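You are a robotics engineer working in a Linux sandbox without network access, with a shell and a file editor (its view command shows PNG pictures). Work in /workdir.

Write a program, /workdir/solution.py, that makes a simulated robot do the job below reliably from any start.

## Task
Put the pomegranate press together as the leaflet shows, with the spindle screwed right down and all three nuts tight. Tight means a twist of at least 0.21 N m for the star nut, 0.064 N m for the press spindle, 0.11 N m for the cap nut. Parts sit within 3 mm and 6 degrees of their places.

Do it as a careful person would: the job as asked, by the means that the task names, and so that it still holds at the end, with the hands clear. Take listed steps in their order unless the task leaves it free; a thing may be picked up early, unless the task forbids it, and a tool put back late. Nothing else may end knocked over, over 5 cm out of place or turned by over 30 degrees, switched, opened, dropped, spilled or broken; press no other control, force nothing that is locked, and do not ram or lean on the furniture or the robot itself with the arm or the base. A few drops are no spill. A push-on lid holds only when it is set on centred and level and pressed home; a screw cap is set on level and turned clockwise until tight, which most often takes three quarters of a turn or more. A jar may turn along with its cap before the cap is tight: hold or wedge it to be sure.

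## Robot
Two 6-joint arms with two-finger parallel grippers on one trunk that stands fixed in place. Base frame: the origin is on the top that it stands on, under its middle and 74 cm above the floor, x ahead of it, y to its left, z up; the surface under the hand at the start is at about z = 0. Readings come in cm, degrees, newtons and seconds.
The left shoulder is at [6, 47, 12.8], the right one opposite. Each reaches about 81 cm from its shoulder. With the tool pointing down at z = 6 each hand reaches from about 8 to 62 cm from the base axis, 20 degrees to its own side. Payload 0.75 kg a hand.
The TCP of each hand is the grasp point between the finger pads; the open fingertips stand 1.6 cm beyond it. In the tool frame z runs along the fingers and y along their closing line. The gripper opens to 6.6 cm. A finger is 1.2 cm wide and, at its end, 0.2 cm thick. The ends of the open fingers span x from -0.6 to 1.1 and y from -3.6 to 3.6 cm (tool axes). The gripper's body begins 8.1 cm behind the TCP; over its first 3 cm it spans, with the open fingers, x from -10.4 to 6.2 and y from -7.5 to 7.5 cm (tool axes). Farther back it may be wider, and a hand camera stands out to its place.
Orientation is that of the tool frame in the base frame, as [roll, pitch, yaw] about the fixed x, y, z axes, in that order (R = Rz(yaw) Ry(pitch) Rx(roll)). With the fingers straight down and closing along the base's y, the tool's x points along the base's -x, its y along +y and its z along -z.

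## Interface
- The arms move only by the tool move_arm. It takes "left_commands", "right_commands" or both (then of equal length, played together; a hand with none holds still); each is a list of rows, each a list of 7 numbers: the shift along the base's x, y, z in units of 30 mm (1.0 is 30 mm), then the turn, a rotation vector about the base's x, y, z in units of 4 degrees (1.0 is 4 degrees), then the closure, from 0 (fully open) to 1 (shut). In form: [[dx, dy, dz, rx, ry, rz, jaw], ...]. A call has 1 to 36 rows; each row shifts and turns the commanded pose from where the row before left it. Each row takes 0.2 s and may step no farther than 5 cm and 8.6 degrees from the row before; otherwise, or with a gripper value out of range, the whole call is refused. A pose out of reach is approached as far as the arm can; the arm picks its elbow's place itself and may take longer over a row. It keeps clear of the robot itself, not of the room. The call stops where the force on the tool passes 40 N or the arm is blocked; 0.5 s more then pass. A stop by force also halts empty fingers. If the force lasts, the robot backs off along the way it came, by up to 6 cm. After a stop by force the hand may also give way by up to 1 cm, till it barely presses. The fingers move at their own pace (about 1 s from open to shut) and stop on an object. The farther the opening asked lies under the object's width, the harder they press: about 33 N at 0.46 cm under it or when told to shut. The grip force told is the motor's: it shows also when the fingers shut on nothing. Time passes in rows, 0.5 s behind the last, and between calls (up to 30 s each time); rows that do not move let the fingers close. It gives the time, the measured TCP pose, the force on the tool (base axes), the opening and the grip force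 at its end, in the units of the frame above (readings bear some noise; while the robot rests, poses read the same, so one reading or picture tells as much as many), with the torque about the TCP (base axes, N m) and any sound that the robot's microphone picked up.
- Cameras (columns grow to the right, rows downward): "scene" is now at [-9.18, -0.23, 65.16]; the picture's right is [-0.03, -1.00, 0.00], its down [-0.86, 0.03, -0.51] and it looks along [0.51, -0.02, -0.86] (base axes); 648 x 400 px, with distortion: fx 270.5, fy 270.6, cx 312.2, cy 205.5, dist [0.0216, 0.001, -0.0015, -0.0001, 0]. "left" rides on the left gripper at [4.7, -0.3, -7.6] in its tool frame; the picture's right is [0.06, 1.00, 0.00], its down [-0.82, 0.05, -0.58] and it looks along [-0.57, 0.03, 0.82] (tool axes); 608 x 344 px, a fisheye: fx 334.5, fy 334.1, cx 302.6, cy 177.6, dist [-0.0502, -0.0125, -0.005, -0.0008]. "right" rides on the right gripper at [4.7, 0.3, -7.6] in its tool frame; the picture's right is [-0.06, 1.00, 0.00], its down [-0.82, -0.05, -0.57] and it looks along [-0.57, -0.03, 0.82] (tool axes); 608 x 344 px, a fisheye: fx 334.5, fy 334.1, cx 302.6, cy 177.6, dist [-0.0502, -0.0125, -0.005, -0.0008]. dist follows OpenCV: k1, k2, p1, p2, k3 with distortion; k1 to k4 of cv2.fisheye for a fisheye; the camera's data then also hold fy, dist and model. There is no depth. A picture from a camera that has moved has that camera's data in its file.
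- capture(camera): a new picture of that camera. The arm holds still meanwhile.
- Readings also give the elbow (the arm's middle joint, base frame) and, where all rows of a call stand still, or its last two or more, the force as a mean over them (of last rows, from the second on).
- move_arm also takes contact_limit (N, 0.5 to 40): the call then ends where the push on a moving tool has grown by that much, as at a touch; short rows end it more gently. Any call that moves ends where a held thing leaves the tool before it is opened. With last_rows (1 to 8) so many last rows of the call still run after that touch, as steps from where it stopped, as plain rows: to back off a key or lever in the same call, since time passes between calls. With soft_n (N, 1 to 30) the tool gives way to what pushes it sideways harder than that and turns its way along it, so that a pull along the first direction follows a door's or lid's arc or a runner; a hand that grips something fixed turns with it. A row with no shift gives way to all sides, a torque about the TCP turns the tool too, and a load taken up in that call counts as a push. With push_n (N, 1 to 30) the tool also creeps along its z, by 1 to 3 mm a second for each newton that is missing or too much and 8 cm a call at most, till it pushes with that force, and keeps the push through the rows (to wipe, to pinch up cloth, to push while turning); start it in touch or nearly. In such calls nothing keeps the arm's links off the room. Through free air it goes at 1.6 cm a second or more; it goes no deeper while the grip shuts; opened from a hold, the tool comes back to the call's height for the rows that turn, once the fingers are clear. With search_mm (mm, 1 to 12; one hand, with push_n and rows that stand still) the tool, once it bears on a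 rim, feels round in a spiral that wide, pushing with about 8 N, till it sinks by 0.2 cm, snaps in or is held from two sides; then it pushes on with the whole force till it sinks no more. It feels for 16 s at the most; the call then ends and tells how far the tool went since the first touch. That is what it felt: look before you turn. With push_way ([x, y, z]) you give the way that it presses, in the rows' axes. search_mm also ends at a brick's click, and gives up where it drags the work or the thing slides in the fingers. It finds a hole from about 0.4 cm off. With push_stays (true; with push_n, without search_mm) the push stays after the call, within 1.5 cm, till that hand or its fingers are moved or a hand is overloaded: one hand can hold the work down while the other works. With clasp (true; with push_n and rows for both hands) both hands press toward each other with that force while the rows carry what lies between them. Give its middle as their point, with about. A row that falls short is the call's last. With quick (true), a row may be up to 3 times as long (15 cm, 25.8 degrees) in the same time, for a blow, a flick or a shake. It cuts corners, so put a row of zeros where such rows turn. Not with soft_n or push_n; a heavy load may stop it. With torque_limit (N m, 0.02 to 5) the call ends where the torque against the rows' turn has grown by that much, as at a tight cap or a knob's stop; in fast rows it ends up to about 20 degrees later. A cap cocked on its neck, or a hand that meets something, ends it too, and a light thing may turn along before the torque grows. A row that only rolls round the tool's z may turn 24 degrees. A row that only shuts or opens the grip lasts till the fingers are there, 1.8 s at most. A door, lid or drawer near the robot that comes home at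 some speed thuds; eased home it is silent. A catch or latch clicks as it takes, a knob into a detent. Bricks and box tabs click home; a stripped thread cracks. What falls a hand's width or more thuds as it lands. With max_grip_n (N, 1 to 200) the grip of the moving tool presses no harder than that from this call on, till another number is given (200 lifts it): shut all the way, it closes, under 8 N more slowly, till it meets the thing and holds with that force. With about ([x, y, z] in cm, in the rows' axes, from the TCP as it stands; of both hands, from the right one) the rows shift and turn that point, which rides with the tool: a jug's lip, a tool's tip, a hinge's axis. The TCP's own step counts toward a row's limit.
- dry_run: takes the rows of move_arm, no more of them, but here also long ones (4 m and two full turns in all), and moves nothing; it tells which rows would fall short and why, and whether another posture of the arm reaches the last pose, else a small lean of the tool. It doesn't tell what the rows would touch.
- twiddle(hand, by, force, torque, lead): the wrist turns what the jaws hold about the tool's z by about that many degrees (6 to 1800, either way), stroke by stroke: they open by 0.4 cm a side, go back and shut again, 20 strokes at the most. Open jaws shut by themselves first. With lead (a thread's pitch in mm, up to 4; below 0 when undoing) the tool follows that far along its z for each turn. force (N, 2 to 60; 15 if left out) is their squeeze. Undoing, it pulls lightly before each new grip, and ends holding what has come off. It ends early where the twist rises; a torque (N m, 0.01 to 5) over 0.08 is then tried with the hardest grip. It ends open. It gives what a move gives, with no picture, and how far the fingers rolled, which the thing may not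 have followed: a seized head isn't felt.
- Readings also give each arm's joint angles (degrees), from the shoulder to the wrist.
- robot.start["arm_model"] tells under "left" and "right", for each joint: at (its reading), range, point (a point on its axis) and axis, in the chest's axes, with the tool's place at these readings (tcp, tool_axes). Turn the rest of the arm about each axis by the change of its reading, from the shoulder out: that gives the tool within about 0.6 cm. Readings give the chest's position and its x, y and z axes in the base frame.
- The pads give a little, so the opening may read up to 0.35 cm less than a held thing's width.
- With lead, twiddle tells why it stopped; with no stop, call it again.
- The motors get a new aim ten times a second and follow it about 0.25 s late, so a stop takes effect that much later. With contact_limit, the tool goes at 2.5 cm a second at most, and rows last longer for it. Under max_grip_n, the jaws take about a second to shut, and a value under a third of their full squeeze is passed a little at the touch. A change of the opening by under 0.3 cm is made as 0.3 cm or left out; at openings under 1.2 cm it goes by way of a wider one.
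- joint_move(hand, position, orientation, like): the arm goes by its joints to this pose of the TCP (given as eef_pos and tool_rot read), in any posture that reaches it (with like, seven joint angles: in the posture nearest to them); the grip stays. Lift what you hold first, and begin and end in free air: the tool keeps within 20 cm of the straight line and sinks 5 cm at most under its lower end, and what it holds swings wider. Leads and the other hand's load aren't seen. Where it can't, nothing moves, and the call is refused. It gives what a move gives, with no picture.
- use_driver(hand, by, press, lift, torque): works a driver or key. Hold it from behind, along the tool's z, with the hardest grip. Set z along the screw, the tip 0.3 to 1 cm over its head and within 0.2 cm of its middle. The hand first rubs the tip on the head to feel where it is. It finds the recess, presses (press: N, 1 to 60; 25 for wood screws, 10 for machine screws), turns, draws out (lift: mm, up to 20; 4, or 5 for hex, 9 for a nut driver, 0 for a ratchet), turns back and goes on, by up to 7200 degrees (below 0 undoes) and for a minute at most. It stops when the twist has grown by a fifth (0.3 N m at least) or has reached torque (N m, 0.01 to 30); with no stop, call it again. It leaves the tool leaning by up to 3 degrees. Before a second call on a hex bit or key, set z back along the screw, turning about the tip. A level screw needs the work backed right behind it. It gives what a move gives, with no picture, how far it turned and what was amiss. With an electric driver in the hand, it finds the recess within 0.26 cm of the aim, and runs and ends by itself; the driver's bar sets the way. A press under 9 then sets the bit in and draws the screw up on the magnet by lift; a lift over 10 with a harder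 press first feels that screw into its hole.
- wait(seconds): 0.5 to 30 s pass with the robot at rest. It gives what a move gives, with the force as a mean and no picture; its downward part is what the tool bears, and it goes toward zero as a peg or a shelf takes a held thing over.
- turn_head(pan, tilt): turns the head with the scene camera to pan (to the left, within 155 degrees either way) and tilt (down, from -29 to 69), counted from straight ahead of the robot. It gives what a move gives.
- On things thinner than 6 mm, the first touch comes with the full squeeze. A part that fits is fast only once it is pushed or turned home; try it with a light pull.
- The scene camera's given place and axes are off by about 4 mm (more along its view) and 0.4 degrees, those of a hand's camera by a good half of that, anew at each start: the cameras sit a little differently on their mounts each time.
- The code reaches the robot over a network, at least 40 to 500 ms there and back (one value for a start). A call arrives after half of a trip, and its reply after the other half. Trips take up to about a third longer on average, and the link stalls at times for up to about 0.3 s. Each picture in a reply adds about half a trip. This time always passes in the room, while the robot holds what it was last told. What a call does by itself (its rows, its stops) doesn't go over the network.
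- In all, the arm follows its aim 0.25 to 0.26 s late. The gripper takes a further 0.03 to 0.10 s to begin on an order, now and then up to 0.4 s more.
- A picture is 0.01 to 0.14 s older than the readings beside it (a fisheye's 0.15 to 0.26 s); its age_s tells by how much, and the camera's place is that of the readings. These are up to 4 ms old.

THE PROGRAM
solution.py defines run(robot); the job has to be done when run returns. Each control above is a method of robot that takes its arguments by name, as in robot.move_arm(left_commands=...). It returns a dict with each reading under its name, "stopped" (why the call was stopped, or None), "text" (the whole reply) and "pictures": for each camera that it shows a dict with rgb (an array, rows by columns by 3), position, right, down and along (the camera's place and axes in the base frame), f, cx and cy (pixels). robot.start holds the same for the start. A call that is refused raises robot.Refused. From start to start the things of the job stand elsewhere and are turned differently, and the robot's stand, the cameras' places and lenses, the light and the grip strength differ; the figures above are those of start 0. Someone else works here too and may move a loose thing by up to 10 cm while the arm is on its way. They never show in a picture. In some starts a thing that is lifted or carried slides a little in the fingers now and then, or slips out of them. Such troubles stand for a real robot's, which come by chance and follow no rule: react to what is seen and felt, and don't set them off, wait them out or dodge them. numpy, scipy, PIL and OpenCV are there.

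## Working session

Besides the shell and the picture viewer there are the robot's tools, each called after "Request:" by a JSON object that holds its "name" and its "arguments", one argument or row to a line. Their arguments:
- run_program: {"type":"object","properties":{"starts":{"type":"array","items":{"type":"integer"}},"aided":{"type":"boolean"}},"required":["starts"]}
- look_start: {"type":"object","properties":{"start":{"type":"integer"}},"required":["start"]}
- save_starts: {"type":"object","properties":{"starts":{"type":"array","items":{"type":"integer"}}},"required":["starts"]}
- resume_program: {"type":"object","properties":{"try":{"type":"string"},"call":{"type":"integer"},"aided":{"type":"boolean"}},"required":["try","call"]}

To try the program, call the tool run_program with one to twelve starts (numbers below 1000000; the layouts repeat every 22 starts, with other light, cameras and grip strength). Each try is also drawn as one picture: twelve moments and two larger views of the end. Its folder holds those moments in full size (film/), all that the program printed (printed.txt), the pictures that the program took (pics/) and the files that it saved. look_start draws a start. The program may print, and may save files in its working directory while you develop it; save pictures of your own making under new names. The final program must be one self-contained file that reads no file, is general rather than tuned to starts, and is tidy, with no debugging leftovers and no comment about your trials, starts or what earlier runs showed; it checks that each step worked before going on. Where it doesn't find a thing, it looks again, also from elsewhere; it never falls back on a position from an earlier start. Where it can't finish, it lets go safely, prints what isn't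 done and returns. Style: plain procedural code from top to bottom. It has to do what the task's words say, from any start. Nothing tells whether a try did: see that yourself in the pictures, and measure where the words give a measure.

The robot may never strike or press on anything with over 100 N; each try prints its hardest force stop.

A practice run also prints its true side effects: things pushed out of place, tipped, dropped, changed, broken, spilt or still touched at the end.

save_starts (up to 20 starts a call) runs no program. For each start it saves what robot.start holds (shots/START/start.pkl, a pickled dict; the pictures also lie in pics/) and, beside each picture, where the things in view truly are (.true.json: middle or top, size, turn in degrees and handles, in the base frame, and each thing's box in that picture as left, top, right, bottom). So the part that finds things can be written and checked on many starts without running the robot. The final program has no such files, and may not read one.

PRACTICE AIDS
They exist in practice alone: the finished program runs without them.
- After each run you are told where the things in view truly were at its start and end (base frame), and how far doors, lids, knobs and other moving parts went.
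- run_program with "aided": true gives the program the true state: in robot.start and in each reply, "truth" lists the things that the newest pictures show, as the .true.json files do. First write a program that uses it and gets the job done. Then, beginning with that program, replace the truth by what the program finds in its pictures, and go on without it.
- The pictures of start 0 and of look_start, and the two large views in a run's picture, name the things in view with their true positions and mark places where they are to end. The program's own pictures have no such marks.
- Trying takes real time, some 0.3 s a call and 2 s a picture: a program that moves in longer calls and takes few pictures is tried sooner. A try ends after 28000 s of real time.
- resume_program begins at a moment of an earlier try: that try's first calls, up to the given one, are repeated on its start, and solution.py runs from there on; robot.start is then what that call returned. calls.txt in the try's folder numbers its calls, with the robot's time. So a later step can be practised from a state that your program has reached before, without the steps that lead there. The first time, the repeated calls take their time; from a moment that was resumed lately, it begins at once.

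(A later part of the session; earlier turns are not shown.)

```bash
cd /workdir; ls; ls src runs; wc -l src/*.py *.py
```

```text
mont.py
mt.py
pics
runs
shots
solution.py
src
start0
t_base.py
t_err.py
t_err2.py
t_fing.py
tr.py
v
runs:
002_start1
004_start0
005_start6
006_start0
007_start3

src:
__pycache__
a_geo.py
b_solid.py
d_fit.py
x_bot.py
x_cal.py
x_cam.py
x_kin.py
x_view.py
  145 src/a_geo.py
  119 src/b_solid.py
  144 src/d_fit.py
   89 src/x_bot.py
   93 src/x_cal.py
   12 src/x_cam.py
   33 src/x_kin.py
   33 src/x_view.py
   17 mont.py
   15 mt.py
   34 solution.py
   38 t_base.py
    8 t_err.py
   31 t_err2.py
   33 t_fing.py
   14 tr.py
  858 total
```

```bash
cd /workdir; cat src/a_geo.py src/b_solid.py src/d_fit.py
```

```text
from types import SimpleNamespace as Record

import cv2
import numpy as np
from scipy.spatial import ConvexHull
from scipy.spatial.transform import Rotation

# ---------------------------------------------------------------- poses (cm, degrees, 4 x 4 matrices)

UP = np.array([0.0, 0.0, 1.0])


def norm(v):
    return np.linalg.norm(v, axis=-1)


def unit(v):
    v = np.asarray(v, float)
    return v / np.maximum(norm(v), 1e-9)[..., None]


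def rot(vector):
    return Rotation.from_rotvec(vector, degrees=True).as_matrix()


def rotvec(R):
    return Rotation.from_matrix(R[:3, :3]).as_rotvec(degrees=True)


def pose(p=(0, 0, 0), R=None):
    T = np.eye(4)
    T[:3, 3] = p
    if R is not None:
        T[:3, :3] = R
    return T


def spin(degrees):
    c, s = np.cos(np.radians(degrees)), np.sin(np.radians(degrees))
    return np.array([[c, -s, 0, 0], [s, c, 0, 0], [0, 0, 1, 0], [0, 0, 0, 1.0]])


def flat(x, y, z=0.0, yaw=0.0):
    return pose((x, y, z)) @ spin(yaw)


def inv(T):
    return pose(-T[:3, :3].T @ T[:3, 3], T[:3, :3].T)


def apply(T, points):
    return np.asarray(points, float) @ T[:3, :3].T + T[:3, 3]


def shifted(T, by):
    return pose(T[:3, 3] + by, T[:3, :3])


def raised(T, height):
    return shifted(T, UP * height)


def as_six(T):
    return np.r_[T[:3, 3], rotvec(T)]


def from_six(six):
    return pose(six[:3], rot(six[3:]))


def bearing(v):
    return float(np.degrees(np.arctan2(v[1], v[0])))


def yaw_of(T):
    return bearing(T[:3, 0])


def tilt_of(T):
    return float(np.degrees(np.arccos(np.clip(T[2, 2], -1, 1))))


def wrap(degrees, period=360.0):
    return (degrees + period / 2) % period - period / 2


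def circle(radius, count, at=(0, 0)):
    a = np.arange(count) * 2 * np.pi / count
    return np.c_[np.cos(a), np.sin(a)] * np.reshape(radius, (-1, 1)) + at


# ---------------------------------------------------------------- cameras


def lens_of(picture):
    return Record(f=np.array([picture["f"], picture.get("fy", picture["f"])]),
                  c=np.array([picture["cx"], picture["cy"]]), dist=np.asarray(picture["dist"], float),
                  fisheye=picture["model"] == "fisheye", size=np.array(picture["rgb"].shape[1::-1]))


def camera_pose(picture):
    axes = np.array([picture["right"], picture["down"], picture["along"]], float).T
    return pose(picture["position"], Rotation.from_matrix(axes).as_matrix())


def project(lens, points):
    """Pixels of points given in the camera's own axes."""
    x, y, z = points[..., 0], points[..., 1], points[..., 2]
    k = lens.dist
    if lens.fisheye:
        r = np.maximum(np.hypot(x, y), 1e-9)
        a = np.minimum(np.arctan2(r, z), 1.35)
        a2 = a * a
        s = a * (1 + a2 * (k[0] + a2 * (k[1] + a2 * (k[2] + a2 * k[3])))) / r
        return np.stack([x * s, y * s], -1) * lens.f + lens.c
    z = np.maximum(z, 1e-3)
    x, y = np.clip(x / z, -3, 3), np.clip(y / z, -3, 3)
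    r2 = x * x + y * y
    s = 1 + r2 * (k[0] + r2 * (k[1] + r2 * k[4]))
    return np.stack([x * s + 2 * k[2] * x * y + k[3] * (r2 + 2 * x * x),
                     y * s + k[2] * (r2 + 2 * y * y) + 2 * k[3] * x * y], -1) * lens.f + lens.c


def pixel_rays(lens, pixels):
    """Unit rays through pixels, in the camera's own axes."""
    K = np.array([[lens.f[0], 0, lens.c[0]], [0, lens.f[1], lens.c[1]], [0, 0, 1]])
    pixels = np.asarray(pixels, float).reshape(-1, 1, 2)
    undistort = cv2.fisheye.undistortPoints if lens.fisheye else cv2.undistortPoints
    xy = undistort(pixels, K, lens.dist).reshape(-1, 2)
    return unit(np.c_[xy, np.ones(len(xy))])


def in_picture(lens, pixels, margin=3):
    inside = np.all((pixels > margin) & (pixels < lens.size - 1 - margin), axis=-1)
    if lens.fisheye:
        inside &= norm(pixels - lens.c) < 0.94 * lens.f[0]
    return inside


def sample(image, pixels):
    flat_pixels = pixels.reshape(-1, 2).astype(np.float32)
    count = len(flat_pixels)
    grid = np.resize(flat_pixels, (count // 1024 + 1, 1024, 2))
    values = cv2.remap(image, grid, None, cv2.INTER_LINEAR, borderMode=cv2.BORDER_REPLICATE)
    return values.reshape((-1,) + image.shape[2:])[:count].reshape(pixels.shape[:-1] + image.shape[2:])
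from a_geo import *
# ---------------------------------------------------------------- shapes: edges to look for and solids that hide them


def new_shape():
    return Record(points=np.zeros((0, 3)), tangents=np.zeros((0, 3)), curves=np.zeros(0, int),
                  sides=[], skins=np.zeros((0, 6)), hulls=[], corners=np.zeros((0, 3)))


def add_curve(shape, points, tangents):
    shape.curves = np.r_[shape.curves, np.full(len(points), shape.curves.max(initial=-1) + 1)]
    shape.points = np.r_[shape.points, points]
    shape.tangents = np.r_[shape.tangents, unit(tangents)]


def add_ring(shape, radius, z, at=(0, 0), count=48):
    xy = circle(1.0, count)
    add_curve(shape, np.c_[xy * radius + at, np.full(count, z)], np.c_[-xy[:, 1], xy[:, 0], np.zeros(count)])


def add_line(shape, a, b, count=8):
    a, b = np.asarray(a, float), np.asarray(b, float)
    t = (np.arange(count)[:, None] + 1) / (count + 1)
    add_curve(shape, a + (b - a) * t, np.tile(b - a, (count, 1)))


def add_loop(shape, outline, z):
    along = np.roll(outline, -1, 0) - np.roll(outline, 1, 0)
    add_curve(shape, np.c_[outline, np.full(len(outline), z)], np.c_[along, np.zeros(len(outline))])


def add_side(shape, r0, z0, r1, z1, at=(0, 0), count=8):
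    """A round wall, which shows as two outlines that depend on where it is seen from."""
    shape.sides.append((at[0], at[1], r0, z0, r1, z1, count))


def add_lathe(shape, profile, at=(0, 0)):
    skins = [(at[0], at[1], *a, *b) for a, b in zip(profile, profile[1:])]
    shape.skins = np.r_[shape.skins, skins]
    shape.corners = np.vstack([shape.corners] + [np.c_[circle(r, 12, at), np.full(12, z)] for r, z in profile])


def add_hull(shape, corners):
    corners = np.asarray(corners, float)
    shape.hulls.append(np.unique(ConvexHull(corners).equations.round(5), axis=0))
    shape.corners = np.r_[shape.corners, corners]


def box(x, y, z):
    return np.array([(a, b, c) for a in x for b in y for c in z], float)


def add_block(shape, x, y, z, counts=(8, 8), foot=False):
    """A box with the edges of its top, and of its foot if asked."""
    add_hull(shape, box(x, y, z))
    for height in z[::-1] if foot else z[1:]:
        for k in (0, 1):
            if counts[0]:
                add_line(shape, (x[0], y[k], height), (x[1], y[k], height), counts[0])
            if counts[1]:
                add_line(shape, (x[k], y[0], height), (x[k], y[1], height), counts[1])


def edges_seen_from(shape, eye):
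    """Points, tangents and curve numbers of the shape's edges and outlines, in its own axes."""
    points, tangents, curves = [shape.points], [shape.tangents], [shape.curves]
    for k, (cx, cy, r0, z0, r1, z1, count) in enumerate(shape.sides):
        away = eye[:2] - (cx, cy)
        reach = r0 + (r1 - r0) * (eye[2] - z0) / (z1 - z0)
        ratio = reach / max(norm(away), 1e-6)
        half = np.arccos(np.clip(ratio, -1, 1))
        t = (np.arange(count)[:, None] + 0.5) / count
        for sign in (-1, 1):
            a = np.arctan2(away[1], away[0]) + sign * half
            low = np.array([cx + r0 * np.cos(a), cy + r0 * np.sin(a), z0])
            high = np.array([cx + r1 * np.cos(a), cy + r1 * np.sin(a), z1])
            points.append(low + (high - low) * t)
            tangents.append(np.tile(unit(high - low) * (abs(ratio) < 0.9), (count, 1)))
            curves.append(np.full(count, 100 + 2 * k + (sign > 0)))
    return np.vstack(points), np.vstack(tangents), np.concatenate(curves)


def first_hit(shape, eye, rays):
    """How far along each ray (in lengths of that ray) the shape is first met; inf where it is missed."""
    hit = np.full(len(rays), np.inf)
    if not len(shape.corners):
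        return hit
    middle = (shape.corners.max(0) + shape.corners.min(0)) / 2
    near = norm(np.cross(unit(rays), middle - eye)) < norm(shape.corners - middle).max() + 0.1
    d = rays[near]
    if not len(d):
        return hit
    best = np.full(len(d), np.inf)
    with np.errstate(divide="ignore", invalid="ignore"):
        if len(shape.skins):
            cx, cy, r0, z0, r1, z1 = shape.skins.T
            level = np.abs(z1 - z0) < 1e-4
            ox, oy, dx, dy, dz = eye[0] - cx, eye[1] - cy, d[:, :1], d[:, 1:2], d[:, 2:]
            t = (z0 - eye[2]) / dz
            r = np.hypot(ox + t * dx, oy + t * dy)
            met = level & (t > 0) & ((r - r0) * (r - r1) <= 0)
            best = np.where(met, t, np.inf).min(1)
            slope = np.where(level, 0, (r1 - r0) / (z1 - z0))
            re = r0 + slope * (eye[2] - z0)
            a = dx * dx + dy * dy - (slope * dz) ** 2
            b = ox * dx + oy * dy - re * slope * dz
            root = np.sqrt(b * b - a * (ox * ox + oy * oy - re * re))
            for t in ((-b - root) / a, (-b + root) / a):
                z = eye[2] + t * dz
                met = ~level & (t > 0) & ((z - z0) * (z - z1) <= 0)
                best = np.minimum(best, np.where(met, t, np.inf).min(1))
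        for planes in shape.hulls:
            rate = d @ planes[:, :3].T
            t = -(planes[:, :3] @ eye + planes[:, 3]) / rate
            enter = np.where(rate < 0, t, -np.inf).max(1)
            leave = np.where(rate >= 0, t, np.inf).min(1)
            best = np.minimum(best, np.where((enter < leave) & (enter > 0), enter, np.inf))
    hit[near] = best
    return hit
from b_solid import *
# ---------------------------------------------------------------- fitting shapes to pictures


def frame(T, sigma=(0, 0, 0, 0, 0, 0), parent=None, shape=None):
    """A rigid frame on its parent. A fit may move it by about sigma (cm and degrees, in its own axes)."""
    return Record(T=T.copy(), prior=T.copy(), sigma=np.array(sigma, float), parent=parent, shape=shape,
                  spread=np.zeros(6))


def world(f):
    return f.T if f.parent is None else world(f.parent) @ f.T


def chain(f):
    return [] if f is None else [f] + chain(f.parent)


def make_view(picture, camera):
    """A picture prepared for edge search, taken from the frame camera."""
    rgb = picture["rgb"].astype(np.float32)
    soft = np.sqrt(cv2.GaussianBlur(rgb, (0, 0), 0.7) + 6.0) * 10
    return Record(lens=lens_of(picture), rgb=rgb, soft=soft, camera=camera, blockers=[], mask=None)


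def pixels_of(view, points):
    return project(view.lens, apply(inv(world(view.camera)), points))


def unhidden(view, points, solids, slack=0.07):
    eye = world(view.camera)[:3, 3]
    rays = points - eye
    free = np.ones(len(points), bool)
    limit = 1 - slack / norm(rays)
    for solid in solids:
        back = inv(world(solid))
        free &= first_hit(solid.shape, apply(back, eye), rays @ back[:3, :3].T) > limit
    return free


def visible_edges(view, body, solids):
    """The edges of a body that this view shows: own points, pixels and normals in the picture."""
    T = world(body)
    points, tangents, curves = edges_seen_from(body.shape, apply(inv(T), world(view.camera)[:3, 3]))
    placed = apply(T, points)
    pixels = pixels_of(view, placed)
    along = pixels_of(view, placed + 0.01 * tangents @ T[:3, :3].T) - pixels
    scale = view.lens.f[0] / norm(placed - world(view.camera)[:3, 3])
    keep = in_picture(view.lens, pixels) & (norm(along) > 0.0015 * scale)
    if view.mask is not None:
        keep &= sample(view.mask, pixels) < 0.05
    index = np.flatnonzero(keep)
    index = index[unhidden(view, placed[index], solids + view.blockers)]
    return Record(view=view, body=body, index=index, points=points[index], pixels=pixels[index],
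                  normals=unit(along[index])[:, ::-1] * (1, -1), curves=curves[index], total=len(points))


def edge_profiles(edges, reach):
    """Strength of the change in colour across each edge, at half-pixel steps along its normal."""
    steps = np.arange(-reach - 1, reach + 1.01, 0.5)
    n = edges.normals[:, None, None]
    grid = (edges.pixels[:, None, None] + n * steps[:, None, None]
            + n[..., ::-1] * (1, -1) * np.array([-1.2, 0, 1.2])[:, None])
    colour = sample(edges.view.soft, grid).mean(2)
    strength = norm(colour[:, 3:] - colour[:, :-3]) / 1.5
    if edges.view.mask is not None:
        strength *= sample(edges.view.mask, grid[:, 1:-2, 1]) < 0.3
    return steps[:-3] + 0.75, strength


def find_edges(edges, reach):
    """Keeps the three best places along each normal where the picture has an edge."""
    steps, s = edge_profiles(edges, reach)
    left, mid, right = s[:, :-2], s[:, 1:-1], s[:, 2:]
    peaks = np.where((mid > left) & (mid >= right), mid, 0)
    order = np.argsort(-peaks * np.exp(-0.5 * (steps[1:-1] / reach) ** 2), axis=1)[:, :3]
    offset = steps[1:-1] + 0.25 * (right - left) / np.maximum(2 * mid - left - right, 1e-3)
    edges.offsets = np.take_along_axis(offset, order, 1)
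    strength = np.take_along_axis(peaks, order, 1)
    edges.trust = np.clip((strength - 1.5) / (strength + 7.0), 0, 1)


def edge_errors(edges, tolerance):
    """Distance of each model edge from the picture's edges (pixels), its weight and its gradient."""
    placed = apply(world(edges.body), edges.points)
    probes = pixels_of(edges.view, placed + 0.01 * np.r_[np.zeros((1, 3)), np.eye(3)][:, None])
    across = ((probes - edges.pixels) * edges.normals).sum(-1)
    errors = across[0][:, None] - edges.offsets
    weights = edges.trust / (1 + (errors / tolerance) ** 2) ** 2
    best = weights.argmax(1)[:, None]
    return (placed, np.take_along_axis(errors, best, 1)[:, 0], np.take_along_axis(weights, best, 1)[:, 0],
            (across[1:] - across[0]).T / 0.01)


def edge_jacobian(edges, placed, gradient, free):
    J = np.zeros((len(placed), 6 * len(free)))
    for k, f in enumerate(free):
        sign = any(f is g for g in chain(edges.body)) - any(f is g for g in chain(edges.view.camera))
        if sign:
            T = world(f)
            J[:, 6 * k:6 * k + 3] = sign * gradient @ T[:3, :3]
            J[:, 6 * k + 3:6 * k + 6] = sign * np.radians(np.cross(placed - T[:3, 3], gradient) @ T[:3, :3])
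    return J


def fit(sights, reaches=(8, 4, 2.5, 2)):
    """Moves the free frames until the bodies' edges lie on the pictures' edges.

    sights is a list of (view, bodies to match, other solids that may hide them).
    """
    free = []
    for view, bodies, _ in sights:
        for f in chain(view.camera) + [g for body in bodies for g in chain(body)]:
            if f.sigma.any() and not any(f is g for g in free):
                free.append(f)
    sigma = np.maximum(np.concatenate([f.sigma for f in free]), 1e-5)
    for reach in reaches:
        found = [visible_edges(view, body, bodies + others) for view, bodies, others in sights for body in bodies]
        found = [edges for edges in found if len(edges.index)]
        for edges in found:
            find_edges(edges, reach)
        for tolerance in reach * np.array([0.7, 0.5, 0.4]):
            H = np.diag(sigma ** -2.0)
            pull = H @ np.concatenate([as_six(inv(f.prior) @ f.T) for f in free])
            for edges in found:
                placed, errors, weights, gradient = edge_errors(edges, tolerance)
                J = edge_jacobian(edges, placed, gradient, free)
                weighted = J.T * weights / tolerance ** 2
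                H += weighted @ J
                pull += weighted @ errors
            for f, step in zip(free, np.linalg.solve(H, -pull).reshape(-1, 6)):
                f.T = f.T @ from_six(step)
    for f, spread in zip(free, np.sqrt(np.diag(np.linalg.inv(H))).reshape(-1, 6)):
        f.spread = spread
    return found


def agreement(view, body, solids):
    """How well the body's visible edges lie on edges of the picture (0 to 1), and how many are visible."""
    edges = visible_edges(view, body, [body] + solids)
    if len(edges.index) < 4:
        return 0.0, 0
    find_edges(edges, 2)
    return float(edge_errors(edges, 1.5)[2].mean()), len(edges.index)
```

```bash
cd /workdir; cat src/x_kin.py src/x_bot.py src/x_view.py src/x_cal.py t_base.py mt.py tr.py
```

```text
import numpy as np
from scipy.spatial.transform import Rotation as Rot
UP_,FO,HA,OFF=30.594,30.0,19.97,np.radians(11.25)
def Rx(a): return Rot.from_rotvec([a,0,0]).as_matrix()
def Ry(a): return Rot.from_rotvec([0,a,0]).as_matrix()
def Rz(a): return Rot.from_rotvec([0,0,a]).as_matrix()
SH={'left':np.array([6,47,12.8]),'right':np.array([6,-47,12.8])}
SG={'left':np.array([-1,1,1,-1,1,-1]),'right':np.ones(6)}
def fk(h,q7):
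    q=np.radians(np.delete(np.asarray(q7,float),2) if len(q7)==7 else q7)*SG[h]
    R=Rz(q[0]); e=SH[h]+R@Ry(q[1]+OFF)@[0,0,UP_]
    R=R@Ry(q[1]+q[2]); w=e+R@[0,0,FO]
    R=R@Rz(q[3])@Ry(q[4])@Rz(q[5])
    return w+R@[0,0,HA],R
def ik(h,p,R):
    w=p-R@[0,0,HA]-SH[h]
    q0=np.arctan2(w[1],w[0]); r=np.hypot(w[0],w[1]); d=np.hypot(r,w[2])
    c=(d*d-UP_*UP_-FO*FO)/(2*UP_*FO)
    if abs(c)>1: return None
    b=np.arccos(c); a=np.arctan2(r,w[2])-np.arctan2(FO*np.sin(b),UP_+FO*np.cos(b))
    M=(Rz(q0)@Ry(a+b)).T@R
    q4=np.arccos(np.clip(M[2,2],-1,1)); q3=np.arctan2(M[1,2],M[0,2]); q5=np.arctan2(M[2,1],-M[2,0])
    return np.degrees([q0,a-OFF,b+OFF,q3,q4,q5])*SG[h]
def rpy(a): return Rot.from_euler('xyz',a,degrees=True).as_matrix()
DOWN=np.diag([-1.,1,-1])
def axes(h,q):
    q=np.radians(q)*SG[h]
    R=Rz(q[0]); a=[np.array([0,0,1.]),R[:,1],R[:,1]]; e=SH[h]+R@Ry(q[1]+OFF)@[0,0,UP_]
    R=R@Ry(q[1]+q[2]); w=e+R@[0,0,FO]; a.append(R[:,2]); R=R@Rz(q[3]); a.append(R[:,1]); R=R@Ry(q[4]); a.append(R[:,2])
    return np.array(a)*SG[h][:,None],np.array([SH[h],SH[h],e,w,w,w]),w+R@[0,0,HA]
def torques(h,q,F,M):
    a,o,p=axes(h,q)
    return (a*(np.cross((p-o)/100,F)+M)).sum(1)
import numpy as np, pickle, time
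from x_kin import *
class Bot:
    def __init__(s,robot):
        s.r=robot; s.last=robot.start; s.cmd={}; s.jaw={'left':0,'right':0}; s.log=[]; s.shots=[]
        for h in ('left','right'): s.cmd[h]=s.pose(h)
        s.mount={}
    def pose(s,h): return np.array(s.last[h+'_eef_pos'],float),rpy(s.last[h+'_tool_rot'])
    def note(s,r,tag):
        s.last=r; s.log.append((tag,{h:(c[0].copy(),c[1].copy()) for h,c in s.cmd.items()},{k:v for k,v in r.items() if k not in('pictures','text')}))
        if r['stopped']: print('STOPPED',tag,r['stopped'])
        return r
    def go(s,h,p,R=None,jaw=None,step=3.0,astep=7.0,pad=0,**kw):
        p0,R0=s.cmd[h]; p=np.array(p,float); R=R0 if R is None else R
        if jaw is not None: s.jaw[h]=jaw
        rv=np.degrees(Rot.from_matrix(R@R0.T).as_rotvec())
        n=max(1,int(np.ceil(max(np.linalg.norm(p-p0)/step,np.linalg.norm(rv)/astep))))
        rows=[[*((p-p0)/n/3),*(rv/n/4),s.jaw[h]]]*n+[[0]*6+[s.jaw[h]]]*pad
        s.cmd[h]=(p,R)
        for i in range(0,len(rows),36):
            r=s.note(s.r.move_arm(**{h+'_commands':[list(map(float,x)) for x in rows[i:i+36]]},**kw),'go')
            if r['stopped']: break
        return r
    def shot(s,cam,tag=''):
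        r=s.r.capture(camera=cam); p=r['pictures'][cam]
        s.shots.append(dict(tag=tag,cam=cam,pic=p,truth=r.get('truth'),state={k:v for k,v in s.last.items() if k not in('pictures','text','truth')}))
        return p
    def save(s): pickle.dump(dict(log=s.log,shots=s.shots),open('data.pkl','wb'))
CAMP={'left':np.array([4.7,-.3,-7.6]),'right':np.array([4.7,.3,-7.6])}
def toolR(az,lean=0,roll=0):
    "tool down, camera looking toward azimuth az; lean swings the fingers toward az"
    return Rz(np.radians(az))@Ry(-np.radians(lean))@DOWN@Rz(np.radians(roll))
def look(h,P,d,R,up=0):
    a=np.radians(34.8-up); c=np.array(P)-d*(R@[-np.sin(a),0,np.cos(a)])
    return c-R@CAMP[h]
def boxpts(x,y,z,st=1.0):
    g=[np.linspace(a,b,max(2,int(np.ceil((b-a)/st))+1)) for a,b in (x,y,z)]
    return np.array(np.meshgrid(*g)).reshape(3,-1).T
def handpts(gap=6.6):
    P=[boxpts((-3,3),(-7.5,7.5),(-11.5,-8.1)),boxpts((-10.4,-3),(-2.3,2.3),(-15,-9.5)),boxpts((3,6.3),(-1.3,1.3),(-9.5,-6.5)),boxpts((-3,3),(-3,3),(-23,-11))]
    for z in np.arange(1.6,-8.2,-.8):
        t=(1.6-z)/9.7
        for s in (-1,1): P.append(boxpts((-.6-2*t,.7+3*t),sorted((s*gap/2,s*(gap/2+.3+2.7*t))),(z,z)))
    return np.vstack(P)
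HP=handpts()
def obstacles(truth):
    ob=[]
    for o in truth:
        c=np.array(o['centre']); top=o['foot_top_z'][1]; a=np.radians(o['yaw']); u=np.array([np.cos(a),np.sin(a),0]); v=np.array([-u[1],u[0],0])
        if o['name']=='press base':
            m=c+v*4.3
            ob+=[(m+u*7,1.3,19),(m-u*7,1.3,19),(m,3,6),(c,11,1.5)]
        elif o['name'] in('crossbar','juice pan'): ob+=[(c+u*k,2 if k else 5,top) for k in(-7,-4,0,4,7)]
        else: ob.append((c,max(o['size'][:2])/2 if o['tilt']<45 else 4,top))
    return ob
def clearance(p,R,ob):
    P=HP@R.T+p; m=P[:,2].min()
    m=min(m,np.where(P[:,1]<20,np.where(P[:,1]>-32,-.81*(P[:,0]-50)+.58*P[:,2],75-P[:,0]),99).min())
    for c,r,top in ob:
        m=min(m,np.maximum(np.hypot(*(P[:,:2]-c[:2]).T)-r,P[:,2]-top).min())
    return m
def reach(h,p,R):
    q=ik(h,p,R)
    return q is not None and q[4]<124 and q[4]>8 and -100<q[1]<68 and 4<q[2]<170 and abs(q[5])<170 and abs(q[3])<100
def jgo(b,h,p,R):
    q0=ik(h,*b.cmd[h]); q1=ik(h,p,R)
    n=int(np.ceil(max(np.abs(q1-q0).max()/6.5,1)))
    while True:
        ps=[b.cmd[h]]+[fk(h,q0+(q1-q0)*k/n) for k in range(1,n+1)]
        rows=[[*((B[0]-A[0])/3),*(np.degrees(Rot.from_matrix(B[1]@A[1].T).as_rotvec())/4),b.jaw[h]] for A,B in zip(ps,ps[1:])]
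        a=np.array(rows)
        if np.linalg.norm(a[:,:3],axis=1).max()<1.4 and np.linalg.norm(a[:,3:6],axis=1).max()<2.1: break
        n+=1
    b.cmd[h]=ps[-1]
    for i in range(0,len(rows),36): r=b.note(b.r.move_arm(**{h+'_commands':[list(map(float,x)) for x in rows[i:i+36]]}),'jgo')
    return r
def pathclear(h,A,B,ob):
    q0=ik(h,*A); q1=ik(h,*B)
    return min(clearance(*fk(h,q0+(q1-q0)*t),ob) for t in np.linspace(0,1,25))
def safego(b,h,p,R,ob,m=1.2):
    A=b.cmd[h]
    if pathclear(h,A,(p,R),ob)>m: jgo(b,h,p,R); return True
    for z in (4,8,12,16,20,26):
        A2=(A[0]+[0,0,z],A[1]); B2=(p+[0,0,z],R)
        if ik(h,*A2) is None: A2=A
        if ik(h,*B2) is None: continue
        if min(pathclear(h,A,A2,ob),pathclear(h,A2,B2,ob),pathclear(h,B2,(p,R),ob))>m:
            jgo(b,h,*A2); jgo(b,h,*B2); jgo(b,h,p,R); return True
    return False
from d_fit import *
import pickle
np.set_printoptions(precision=2,suppress=True,linewidth=200)
def overlay(view,bodies,others=(),sc=2,crop=None,g=0.75,flip=False,pad=25):
    im=(255*(view.rgb[:,:,::-1]/255.)**g).astype(np.uint8)
    if view.mask is not None: im[...,0]=np.where(view.mask>.05,np.maximum(im[...,0],70),im[...,0])
    im=cv2.resize(im,None,fx=sc,fy=sc,interpolation=cv2.INTER_CUBIC); allp=[]
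    for b in bodies:
        e=visible_edges(view,b,list(bodies)+list(others))
        if not len(e.index): continue
        find_edges(e,2); w=edge_errors(e,1.0)[2]; allp.append(e.pixels)
        for p,ww in zip(e.pixels,w):
            cv2.circle(im,tuple(np.round(((p+.5)*sc-.5)*16).astype(int)),16,(0,255,0) if ww>.15 else (255,0,255),-1,cv2.LINE_AA,4)
    if crop is True and allp:
        p=np.vstack(allp); crop=(*np.maximum(p.min(0)-pad,0),*(p.max(0)+pad))
    if crop is not None and crop is not True:
        x0,y0,x1,y1=[int(c*sc) for c in crop]; im=im[y0:y1,x0:x1]
    return np.ascontiguousarray(im[::-1,::-1] if flip else im)
def mont(ims,cols,out='v/o.png'):
    H=max(i.shape[0] for i in ims); W=max(i.shape[1] for i in ims)
    ims=[cv2.copyMakeBorder(i,0,H-i.shape[0],0,W-i.shape[1],0) for i in ims]
    while len(ims)%cols: ims.append(ims[0]*0)
    cv2.imwrite(out,np.vstack([np.hstack(ims[i:i+cols]) for i in range(0,len(ims),cols)]))
def grid(rgb,crop,sc,st=10,g=.75):
    x0,y0,x1,y1=crop
    im=(255*(rgb[y0:y1,x0:x1,::-1]/255.)**g).astype(np.uint8); im=cv2.resize(im,None,fx=sc,fy=sc,interpolation=cv2.INTER_CUBIC)
    for x in range(-(-x0//st)*st,x1,st):
        for y in range(-(-y0//st)*st,y1,st): cv2.circle(im,(int((x-x0+.5)*sc),int((y-y0+.5)*sc)),1,(0,255,255),-1)
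        if x%(st*2)==0: cv2.putText(im,str(x),(int((x-x0)*sc)-10,10),0,.35,(0,255,255),1)
    for y in range(-(-y0//st)*st,y1,st):
        if y%(st*2)==0: cv2.putText(im,str(y),(0,int((y-y0+.5)*sc)+4),0,.35,(0,255,255),1)
    return im
def shots(run): return pickle.load(open(f'/workdir/runs/{run}/data.pkl','rb'))['shots']
from x_view import *
from x_kin import rpy
def calib(sights,P,S,reaches=(8,4,2.5,2,2,1.5),P0=None):
    "bodies with .make(P) get their dimensions fitted; S: name->sigma"
    free=[]
    for view,bodies,_ in sights:
        for f in chain(view.camera)+[g for b in bodies for g in chain(b)]:
            if f.sigma.any() and not any(f is g for g in free): free.append(f)
    names=list(S); P0=P0 or dict(P)
    sigma=np.r_[np.maximum(np.concatenate([f.sigma for f in free]+[[]]),1e-5),[S[n] for n in names]]
    allb={id(b):b for _,bs,o in sights for b in bs+o}.values()
    def rebuild():
        c={}
        for b in allb:
            if hasattr(b,'make'):
                if b.make not in c: c[b.make]=b.make(P)
                b.shape=c[b.make]
    rebuild()
    for reach in reaches:
        found=[visible_edges(v,b,bs+o) for v,bs,o in sights for b in bs]; found=[e for e in found if len(e.index)]
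        alt={}
        for e in found:
            find_edges(e,reach); e.eye=apply(inv(world(e.body)),world(e.view.camera)[:3,3]); e.D=np.zeros((len(e.index),3,len(names)))
            if hasattr(e.body,'make'):
                if e.body.make not in alt: alt[e.body.make]=[e.body.make({**P,n:P[n]+.01}) for n in names]
                for k,sh in enumerate(alt[e.body.make]): e.D[:,:,k]=(edges_seen_from(sh,e.eye)[0][e.index]-e.points)/.01
        for tol in reach*np.array([.7,.5,.4,.4]):
            H=np.diag(sigma**-2.); pull=H@np.r_[np.concatenate([as_six(inv(f.prior)@f.T) for f in free]+[[]]),[P[n]-P0[n] for n in names]]
            ws=[];es=[]
            for e in found:
                placed,err,w,g=edge_errors(e,tol); e.err=err; e.w=w
                J=np.c_[edge_jacobian(e,placed,g,free),np.einsum('ni,nik->nk',g@world(e.body)[:3,:3],e.D)]
                nz=np.flatnonzero(np.abs(J).sum(0)); J=J[:,nz]
                W=J.T*w/tol**2; H[np.ix_(nz,nz)]+=W@J; pull[nz]+=W@err; ws.append(w); es.append(err)
            st=np.linalg.solve(H,-pull)
            for f,s in zip(free,st[:6*len(free)].reshape(-1,6)): f.T=f.T@from_six(s)
            d=st[6*len(free):]
            for n,x in zip(names,d): P[n]+=x
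            for e in found: e.points=e.points+e.D@d
        rebuild()
    ws=np.concatenate(ws); es=np.concatenate(es); sd=np.sqrt(np.diag(np.linalg.inv(H)))
    for f,s in zip(free,sd[:6*len(free)].reshape(-1,6)): f.spread=s
    print('n',len(ws),'meanw %.2f rms %.2f'%(ws.mean(),np.sqrt((ws*es**2).sum()/ws.sum())))
    if names: print(', '.join(f'{n}={P[n]:.3f}({s:.2f})' for n,s in zip(names,sd[6*len(free):])))
    return found
def read_pose(s): h=s['cam']; return pose(s['state'][h+'_eef_pos'],rpy(s['state'][h+'_tool_rot']))
def finger_edges(s):
    sh=new_shape()
    add_line(sh,(1.0,0,1.62),(-.103,-s*.005,1.663),6)
    add_line(sh,(-.103,-s*.005,1.663),(-2.523,s*.664,-5.0),24)
    add_line(sh,(.883,s*.3,1.5),(1.689,s*2.011,-2.5),20)
    add_line(sh,(2.539,s*1.6,-4.294),(2.539,s*2.2,-4.294),4)
    return sh
def finger_mask(lens,M,gap):
    mask=np.zeros(lens.size[::-1],np.uint8)
    out=np.array([(-3.3,.88,-7.2),(-.1,0,1.66),(.9,0,1.7),(.85,.25,1.62),(1.76,2.15,-2.85),(2.54,2.0,-4.29),(2.54,2.6,-4.29),(3.2,3.0,-5.6),(2.0,5.,-8.1),(0,3,-9.5)])
    t=np.linspace(0,1,8,endpoint=False)[:,None,None]
    out=(out+(np.roll(out,-1,0)-out)*t).transpose(1,0,2).reshape(-1,3)
    for s in(-1,1):
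        px=project(lens,apply(inv(M),(out+(0,gap/2,0))*(1,s,1)))
        cv2.fillPoly(mask,[np.round(px*8).astype(np.int32)],1,shift=3)
    return cv2.dilate(mask,np.ones((5,5),np.uint8)).astype(np.float32)
def mounts(S):
    out={}
    for h in('left','right'):
        ss=[s for s in S if s['cam']==h and s['state'][h+'_finger_gap']>2.5]
        if not ss: continue
        ss=ss[::max(1,len(ss)//10)]
        cam=frame(inv(read_pose(ss[0]))@camera_pose(ss[0]['pic']),(.2,.2,.3,.2,.2,.2))
        fit([(make_view(s['pic'],cam),[frame(pose((0,k*s['state'][h+'_finger_gap']/2,0)),shape=finger_edges(k)) for k in(-1,1)],[]) for s in ss],(25,14,8,4,2))
        out[h]=cam.T; print(h,as_six(cam.T),as_six(inv(cam.prior)@cam.T),cam.spread)
    return out
def hand_view(s,M,sigma=(1,1,1,3,3,3),T=None):
    h=s['cam']; hand=frame(read_pose(s) if T is None else T,sigma); v=make_view(s['pic'],frame(M[h],parent=hand))
    v.mask=finger_mask(v.lens,M[h],s['state'][h+'_finger_gap']); v.hand=hand; v.shot=s
    return v
def coarse(view,body,solids,R=30,move=None,step=1):
    "shift search in the picture; moves the hand frame by turning the camera"
    e=visible_edges(view,body,[body]+solids)
    if len(e.index)<10: return 0
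    gx=cv2.Sobel(view.soft,-1,1,0)/8; gy=cv2.Sobel(view.soft,-1,0,1)/8
    k=slice(None,None,max(1,len(e.index)//250)); p=np.round(e.pixels[k]).astype(int); n=e.normals[k]
    pad=lambda a: cv2.copyMakeBorder(a*(1-view.mask[...,None]) if view.mask is not None else a,R,R,R,R,0)
    gx=pad(gx); gy=pad(gy); sc=0
    for (x,y),(a,b) in zip(p,n):
        X=gx[y:y+2*R+1,x:x+2*R+1]; Y=gy[y:y+2*R+1,x:x+2*R+1]
        s=np.maximum(norm(X*a+Y*b)-norm(X*b-Y*a),0); sc=sc+s/(s+6)
    sc=cv2.GaussianBlur(sc,(0,0),1.5); iy,ix=np.unravel_index(sc.argmax(),sc.shape); sh=np.array([ix-R,iy-R])
    c=e.pixels.mean(0); r0,r1=pixel_rays(view.lens,[c,c+sh]); C=world(view.camera)
    d=norm(apply(world(body),e.points)-C[:3,3]).mean(); dv=C[:3,:3]@(r1-r0)*d
    if move is None: view.hand.T=shifted(view.hand.T,-dv)
    else: move.T=shifted(move.T,dv)
    return sc.max()/len(p)
import sys; sys.path.insert(0,'src')
from x_cal import *
def rounded(corners,r,n=4,m=10):
    out=[]; c=np.array(corners,float)
    for a,b,d,rr in zip(np.roll(c,1,0),c,np.roll(c,-1,0),r):
        u,v=unit(a-b),unit(d-b); half=np.arccos(u@v)/2; mid=b+unit(u+v)*rr/np.sin(half)
        p,q=b+u*rr/np.tan(half)-mid,b+v*rr/np.tan(half)-mid
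        out.append([mid+unit(p+(q-p)*t)*rr for t in np.linspace(0,1,n)])
    res=[]
    for a,b in zip(out,out[1:]+out[:1]): res+=a+[a[-1]+(b[0]-a[-1])*t for t in np.linspace(0,1,m+2)[1:-1]]
    return np.array(res)
def base(P):
    g=Record(**P); sh=new_shape()
    o=rounded([(g.w,g.yb),(-g.w,g.yb),(-g.w,g.yc),(-g.wf,g.yf),(g.wf,g.yf),(g.w,g.yc)],[g.rb,g.rb,g.rc,g.rf,g.rf,g.rc])
    add_hull(sh,np.r_[np.c_[o*.985,np.zeros(len(o))],np.c_[o*.985,np.full(len(o),g.zt-.03)]])
    add_loop(sh,o,g.zt)
    add_lathe(sh,[(g.pf,g.zp),(g.pr,g.pz1),(g.pr,g.pz2),(g.pt,g.zs-.1),(g.pt,g.zs),(0,g.zs)]); add_ring(sh,g.pt,g.zs)
    for s in(-1,1):
        at=(s*g.X,0)
        add_lathe(sh,[(1.3,g.zp),(g.br,g.zp+1),(g.br,g.zb),(g.rr,g.zb),(g.rr,g.top-.3),(.25,g.top),(0,g.top)],at)
        add_ring(sh,g.br,g.zb,at,20); add_side(sh,g.br,g.zp+1.3,g.br,g.zb-.2,at,6); add_side(sh,g.rr,g.zb+.3,g.rr,17.2,at,24)
        add_side(sh,g.rt,17.6,g.rt,18.6,at,4); add_ring(sh,g.rtip,g.top,at,10)
    add_ring(sh,g.ri,g.zr,(0,g.yr)); add_ring(sh,g.ro,g.zr,(0,g.yr))
    add_lathe(sh,[(g.ri,g.zp),(g.ri,g.zr),(g.ro,g.zr),(g.ro,g.zp)],(0,g.yr))
    return sh
P=dict(w=9,yb=5,yc=-4.2,wf=3.8,yf=-12.2,rb=2,rc=2,rf=2,zt=1.0,zp=1.2,pf=3.4,pr=2.5,pz1=2.,pz2=5.,pt=3.,zs=6,X=6.9,br=.95,zb=6,rr=.4,rt=.4,top=19,rtip=.28,ri=2.5,ro=2.75,zr=1.5,yr=-8.5)
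if __name__=='__main__':
    S=shots('007_start3'); M=mounts(S)
    b=frame(flat(32.1+3.6,-15,0,-90)); b.make=base; b.shape=base(P)
    V=[hand_view(s,M) for s in S if s['tag']=='post']
    for v in V: coarse(v,b,[],40); fit([(v,[b],[])],(12,8,5,4))
    mont([overlay(v,[b],sc=1) for v in V[:36:3]],3,'v/o1.png')
    good=[v for v in V if agreement(v,b,[])[0]>.12]; print(len(good),len(V))
    Sg={k:.5 for k in P if k not in('w','pf','pr','pz1','pz2','zp')}; Sg['zs']=.01; Sg['yb']=.5
    calib([(v,[b],[]) for v in good],P,Sg,(6,4,3,2,2,1.5))
    print([round(agreement(v,b,[])[0],2) for v in V])
    mont([overlay(v,[b],sc=2,crop=True) for v in good[:36:6]],3)
    pickle.dump((P,[(v.shot['cam'],v.shot['state'],v.hand.T,v.hand.spread) for v in good]),open('v/base.pkl','wb'))
import pickle,cv2,numpy as np,sys
def mont(ims,cols,out,sc=1):
    ims=[cv2.resize(i,None,fx=sc,fy=sc,interpolation=cv2.INTER_CUBIC) if sc!=1 else i for i in ims]
    H=max(i.shape[0] for i in ims); W=max(i.shape[1] for i in ims)
    ims=[cv2.copyMakeBorder(i,0,H-i.shape[0],0,W-i.shape[1],0) for i in ims]
    while len(ims)%cols: ims.append(ims[0]*0)
    cv2.imwrite(out,np.vstack([np.hstack(ims[i:i+cols]) for i in range(0,len(ims),cols)]))
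def lab(im,t):
    im=np.ascontiguousarray(im); cv2.putText(im,str(t),(4,14),0,0.45,(0,255,255),1); return im
def gam(im,g=0.7): return (255*(im/255.)**g).astype(np.uint8)
if __name__=='__main__':
    d=pickle.load(open(sys.argv[1]+'/data.pkl','rb'))['shots']
    sel=eval(sys.argv[2]); cols=int(sys.argv[3]); sc=float(sys.argv[4]); flip=len(sys.argv)>5 and 'f' in sys.argv[5]; g=0.6 if len(sys.argv)>5 and 'g' in sys.argv[5] else 1
    mont([lab(gam(d[i]['pic']['rgb'][::-1,::-1,::-1] if flip else d[i]['pic']['rgb'][:,:,::-1],g),f"{i} {d[i]['tag']}") for i in sel if i<len(d)],cols,'v/o.png',sc)
    print(len(d))
import json,sys
def things(s):
    t={}
    for c in ('scene','left','right'):
        for o in json.load(open(f'shots/{s}/pics/000_{c}.true.json'))['things']:
            t[(o['name'],tuple(o['centre']))]=o
    return list(t.values())
if __name__=='__main__':
  for n in ['press spindle','press base']:
    print(n)
    for s in range(40):
        for o in things(s):
            if o['name']==n: print(s,o['centre'],o['yaw'],o['tilt'],o['foot_top_z'],end=' | ')
        if s%2: print()
```

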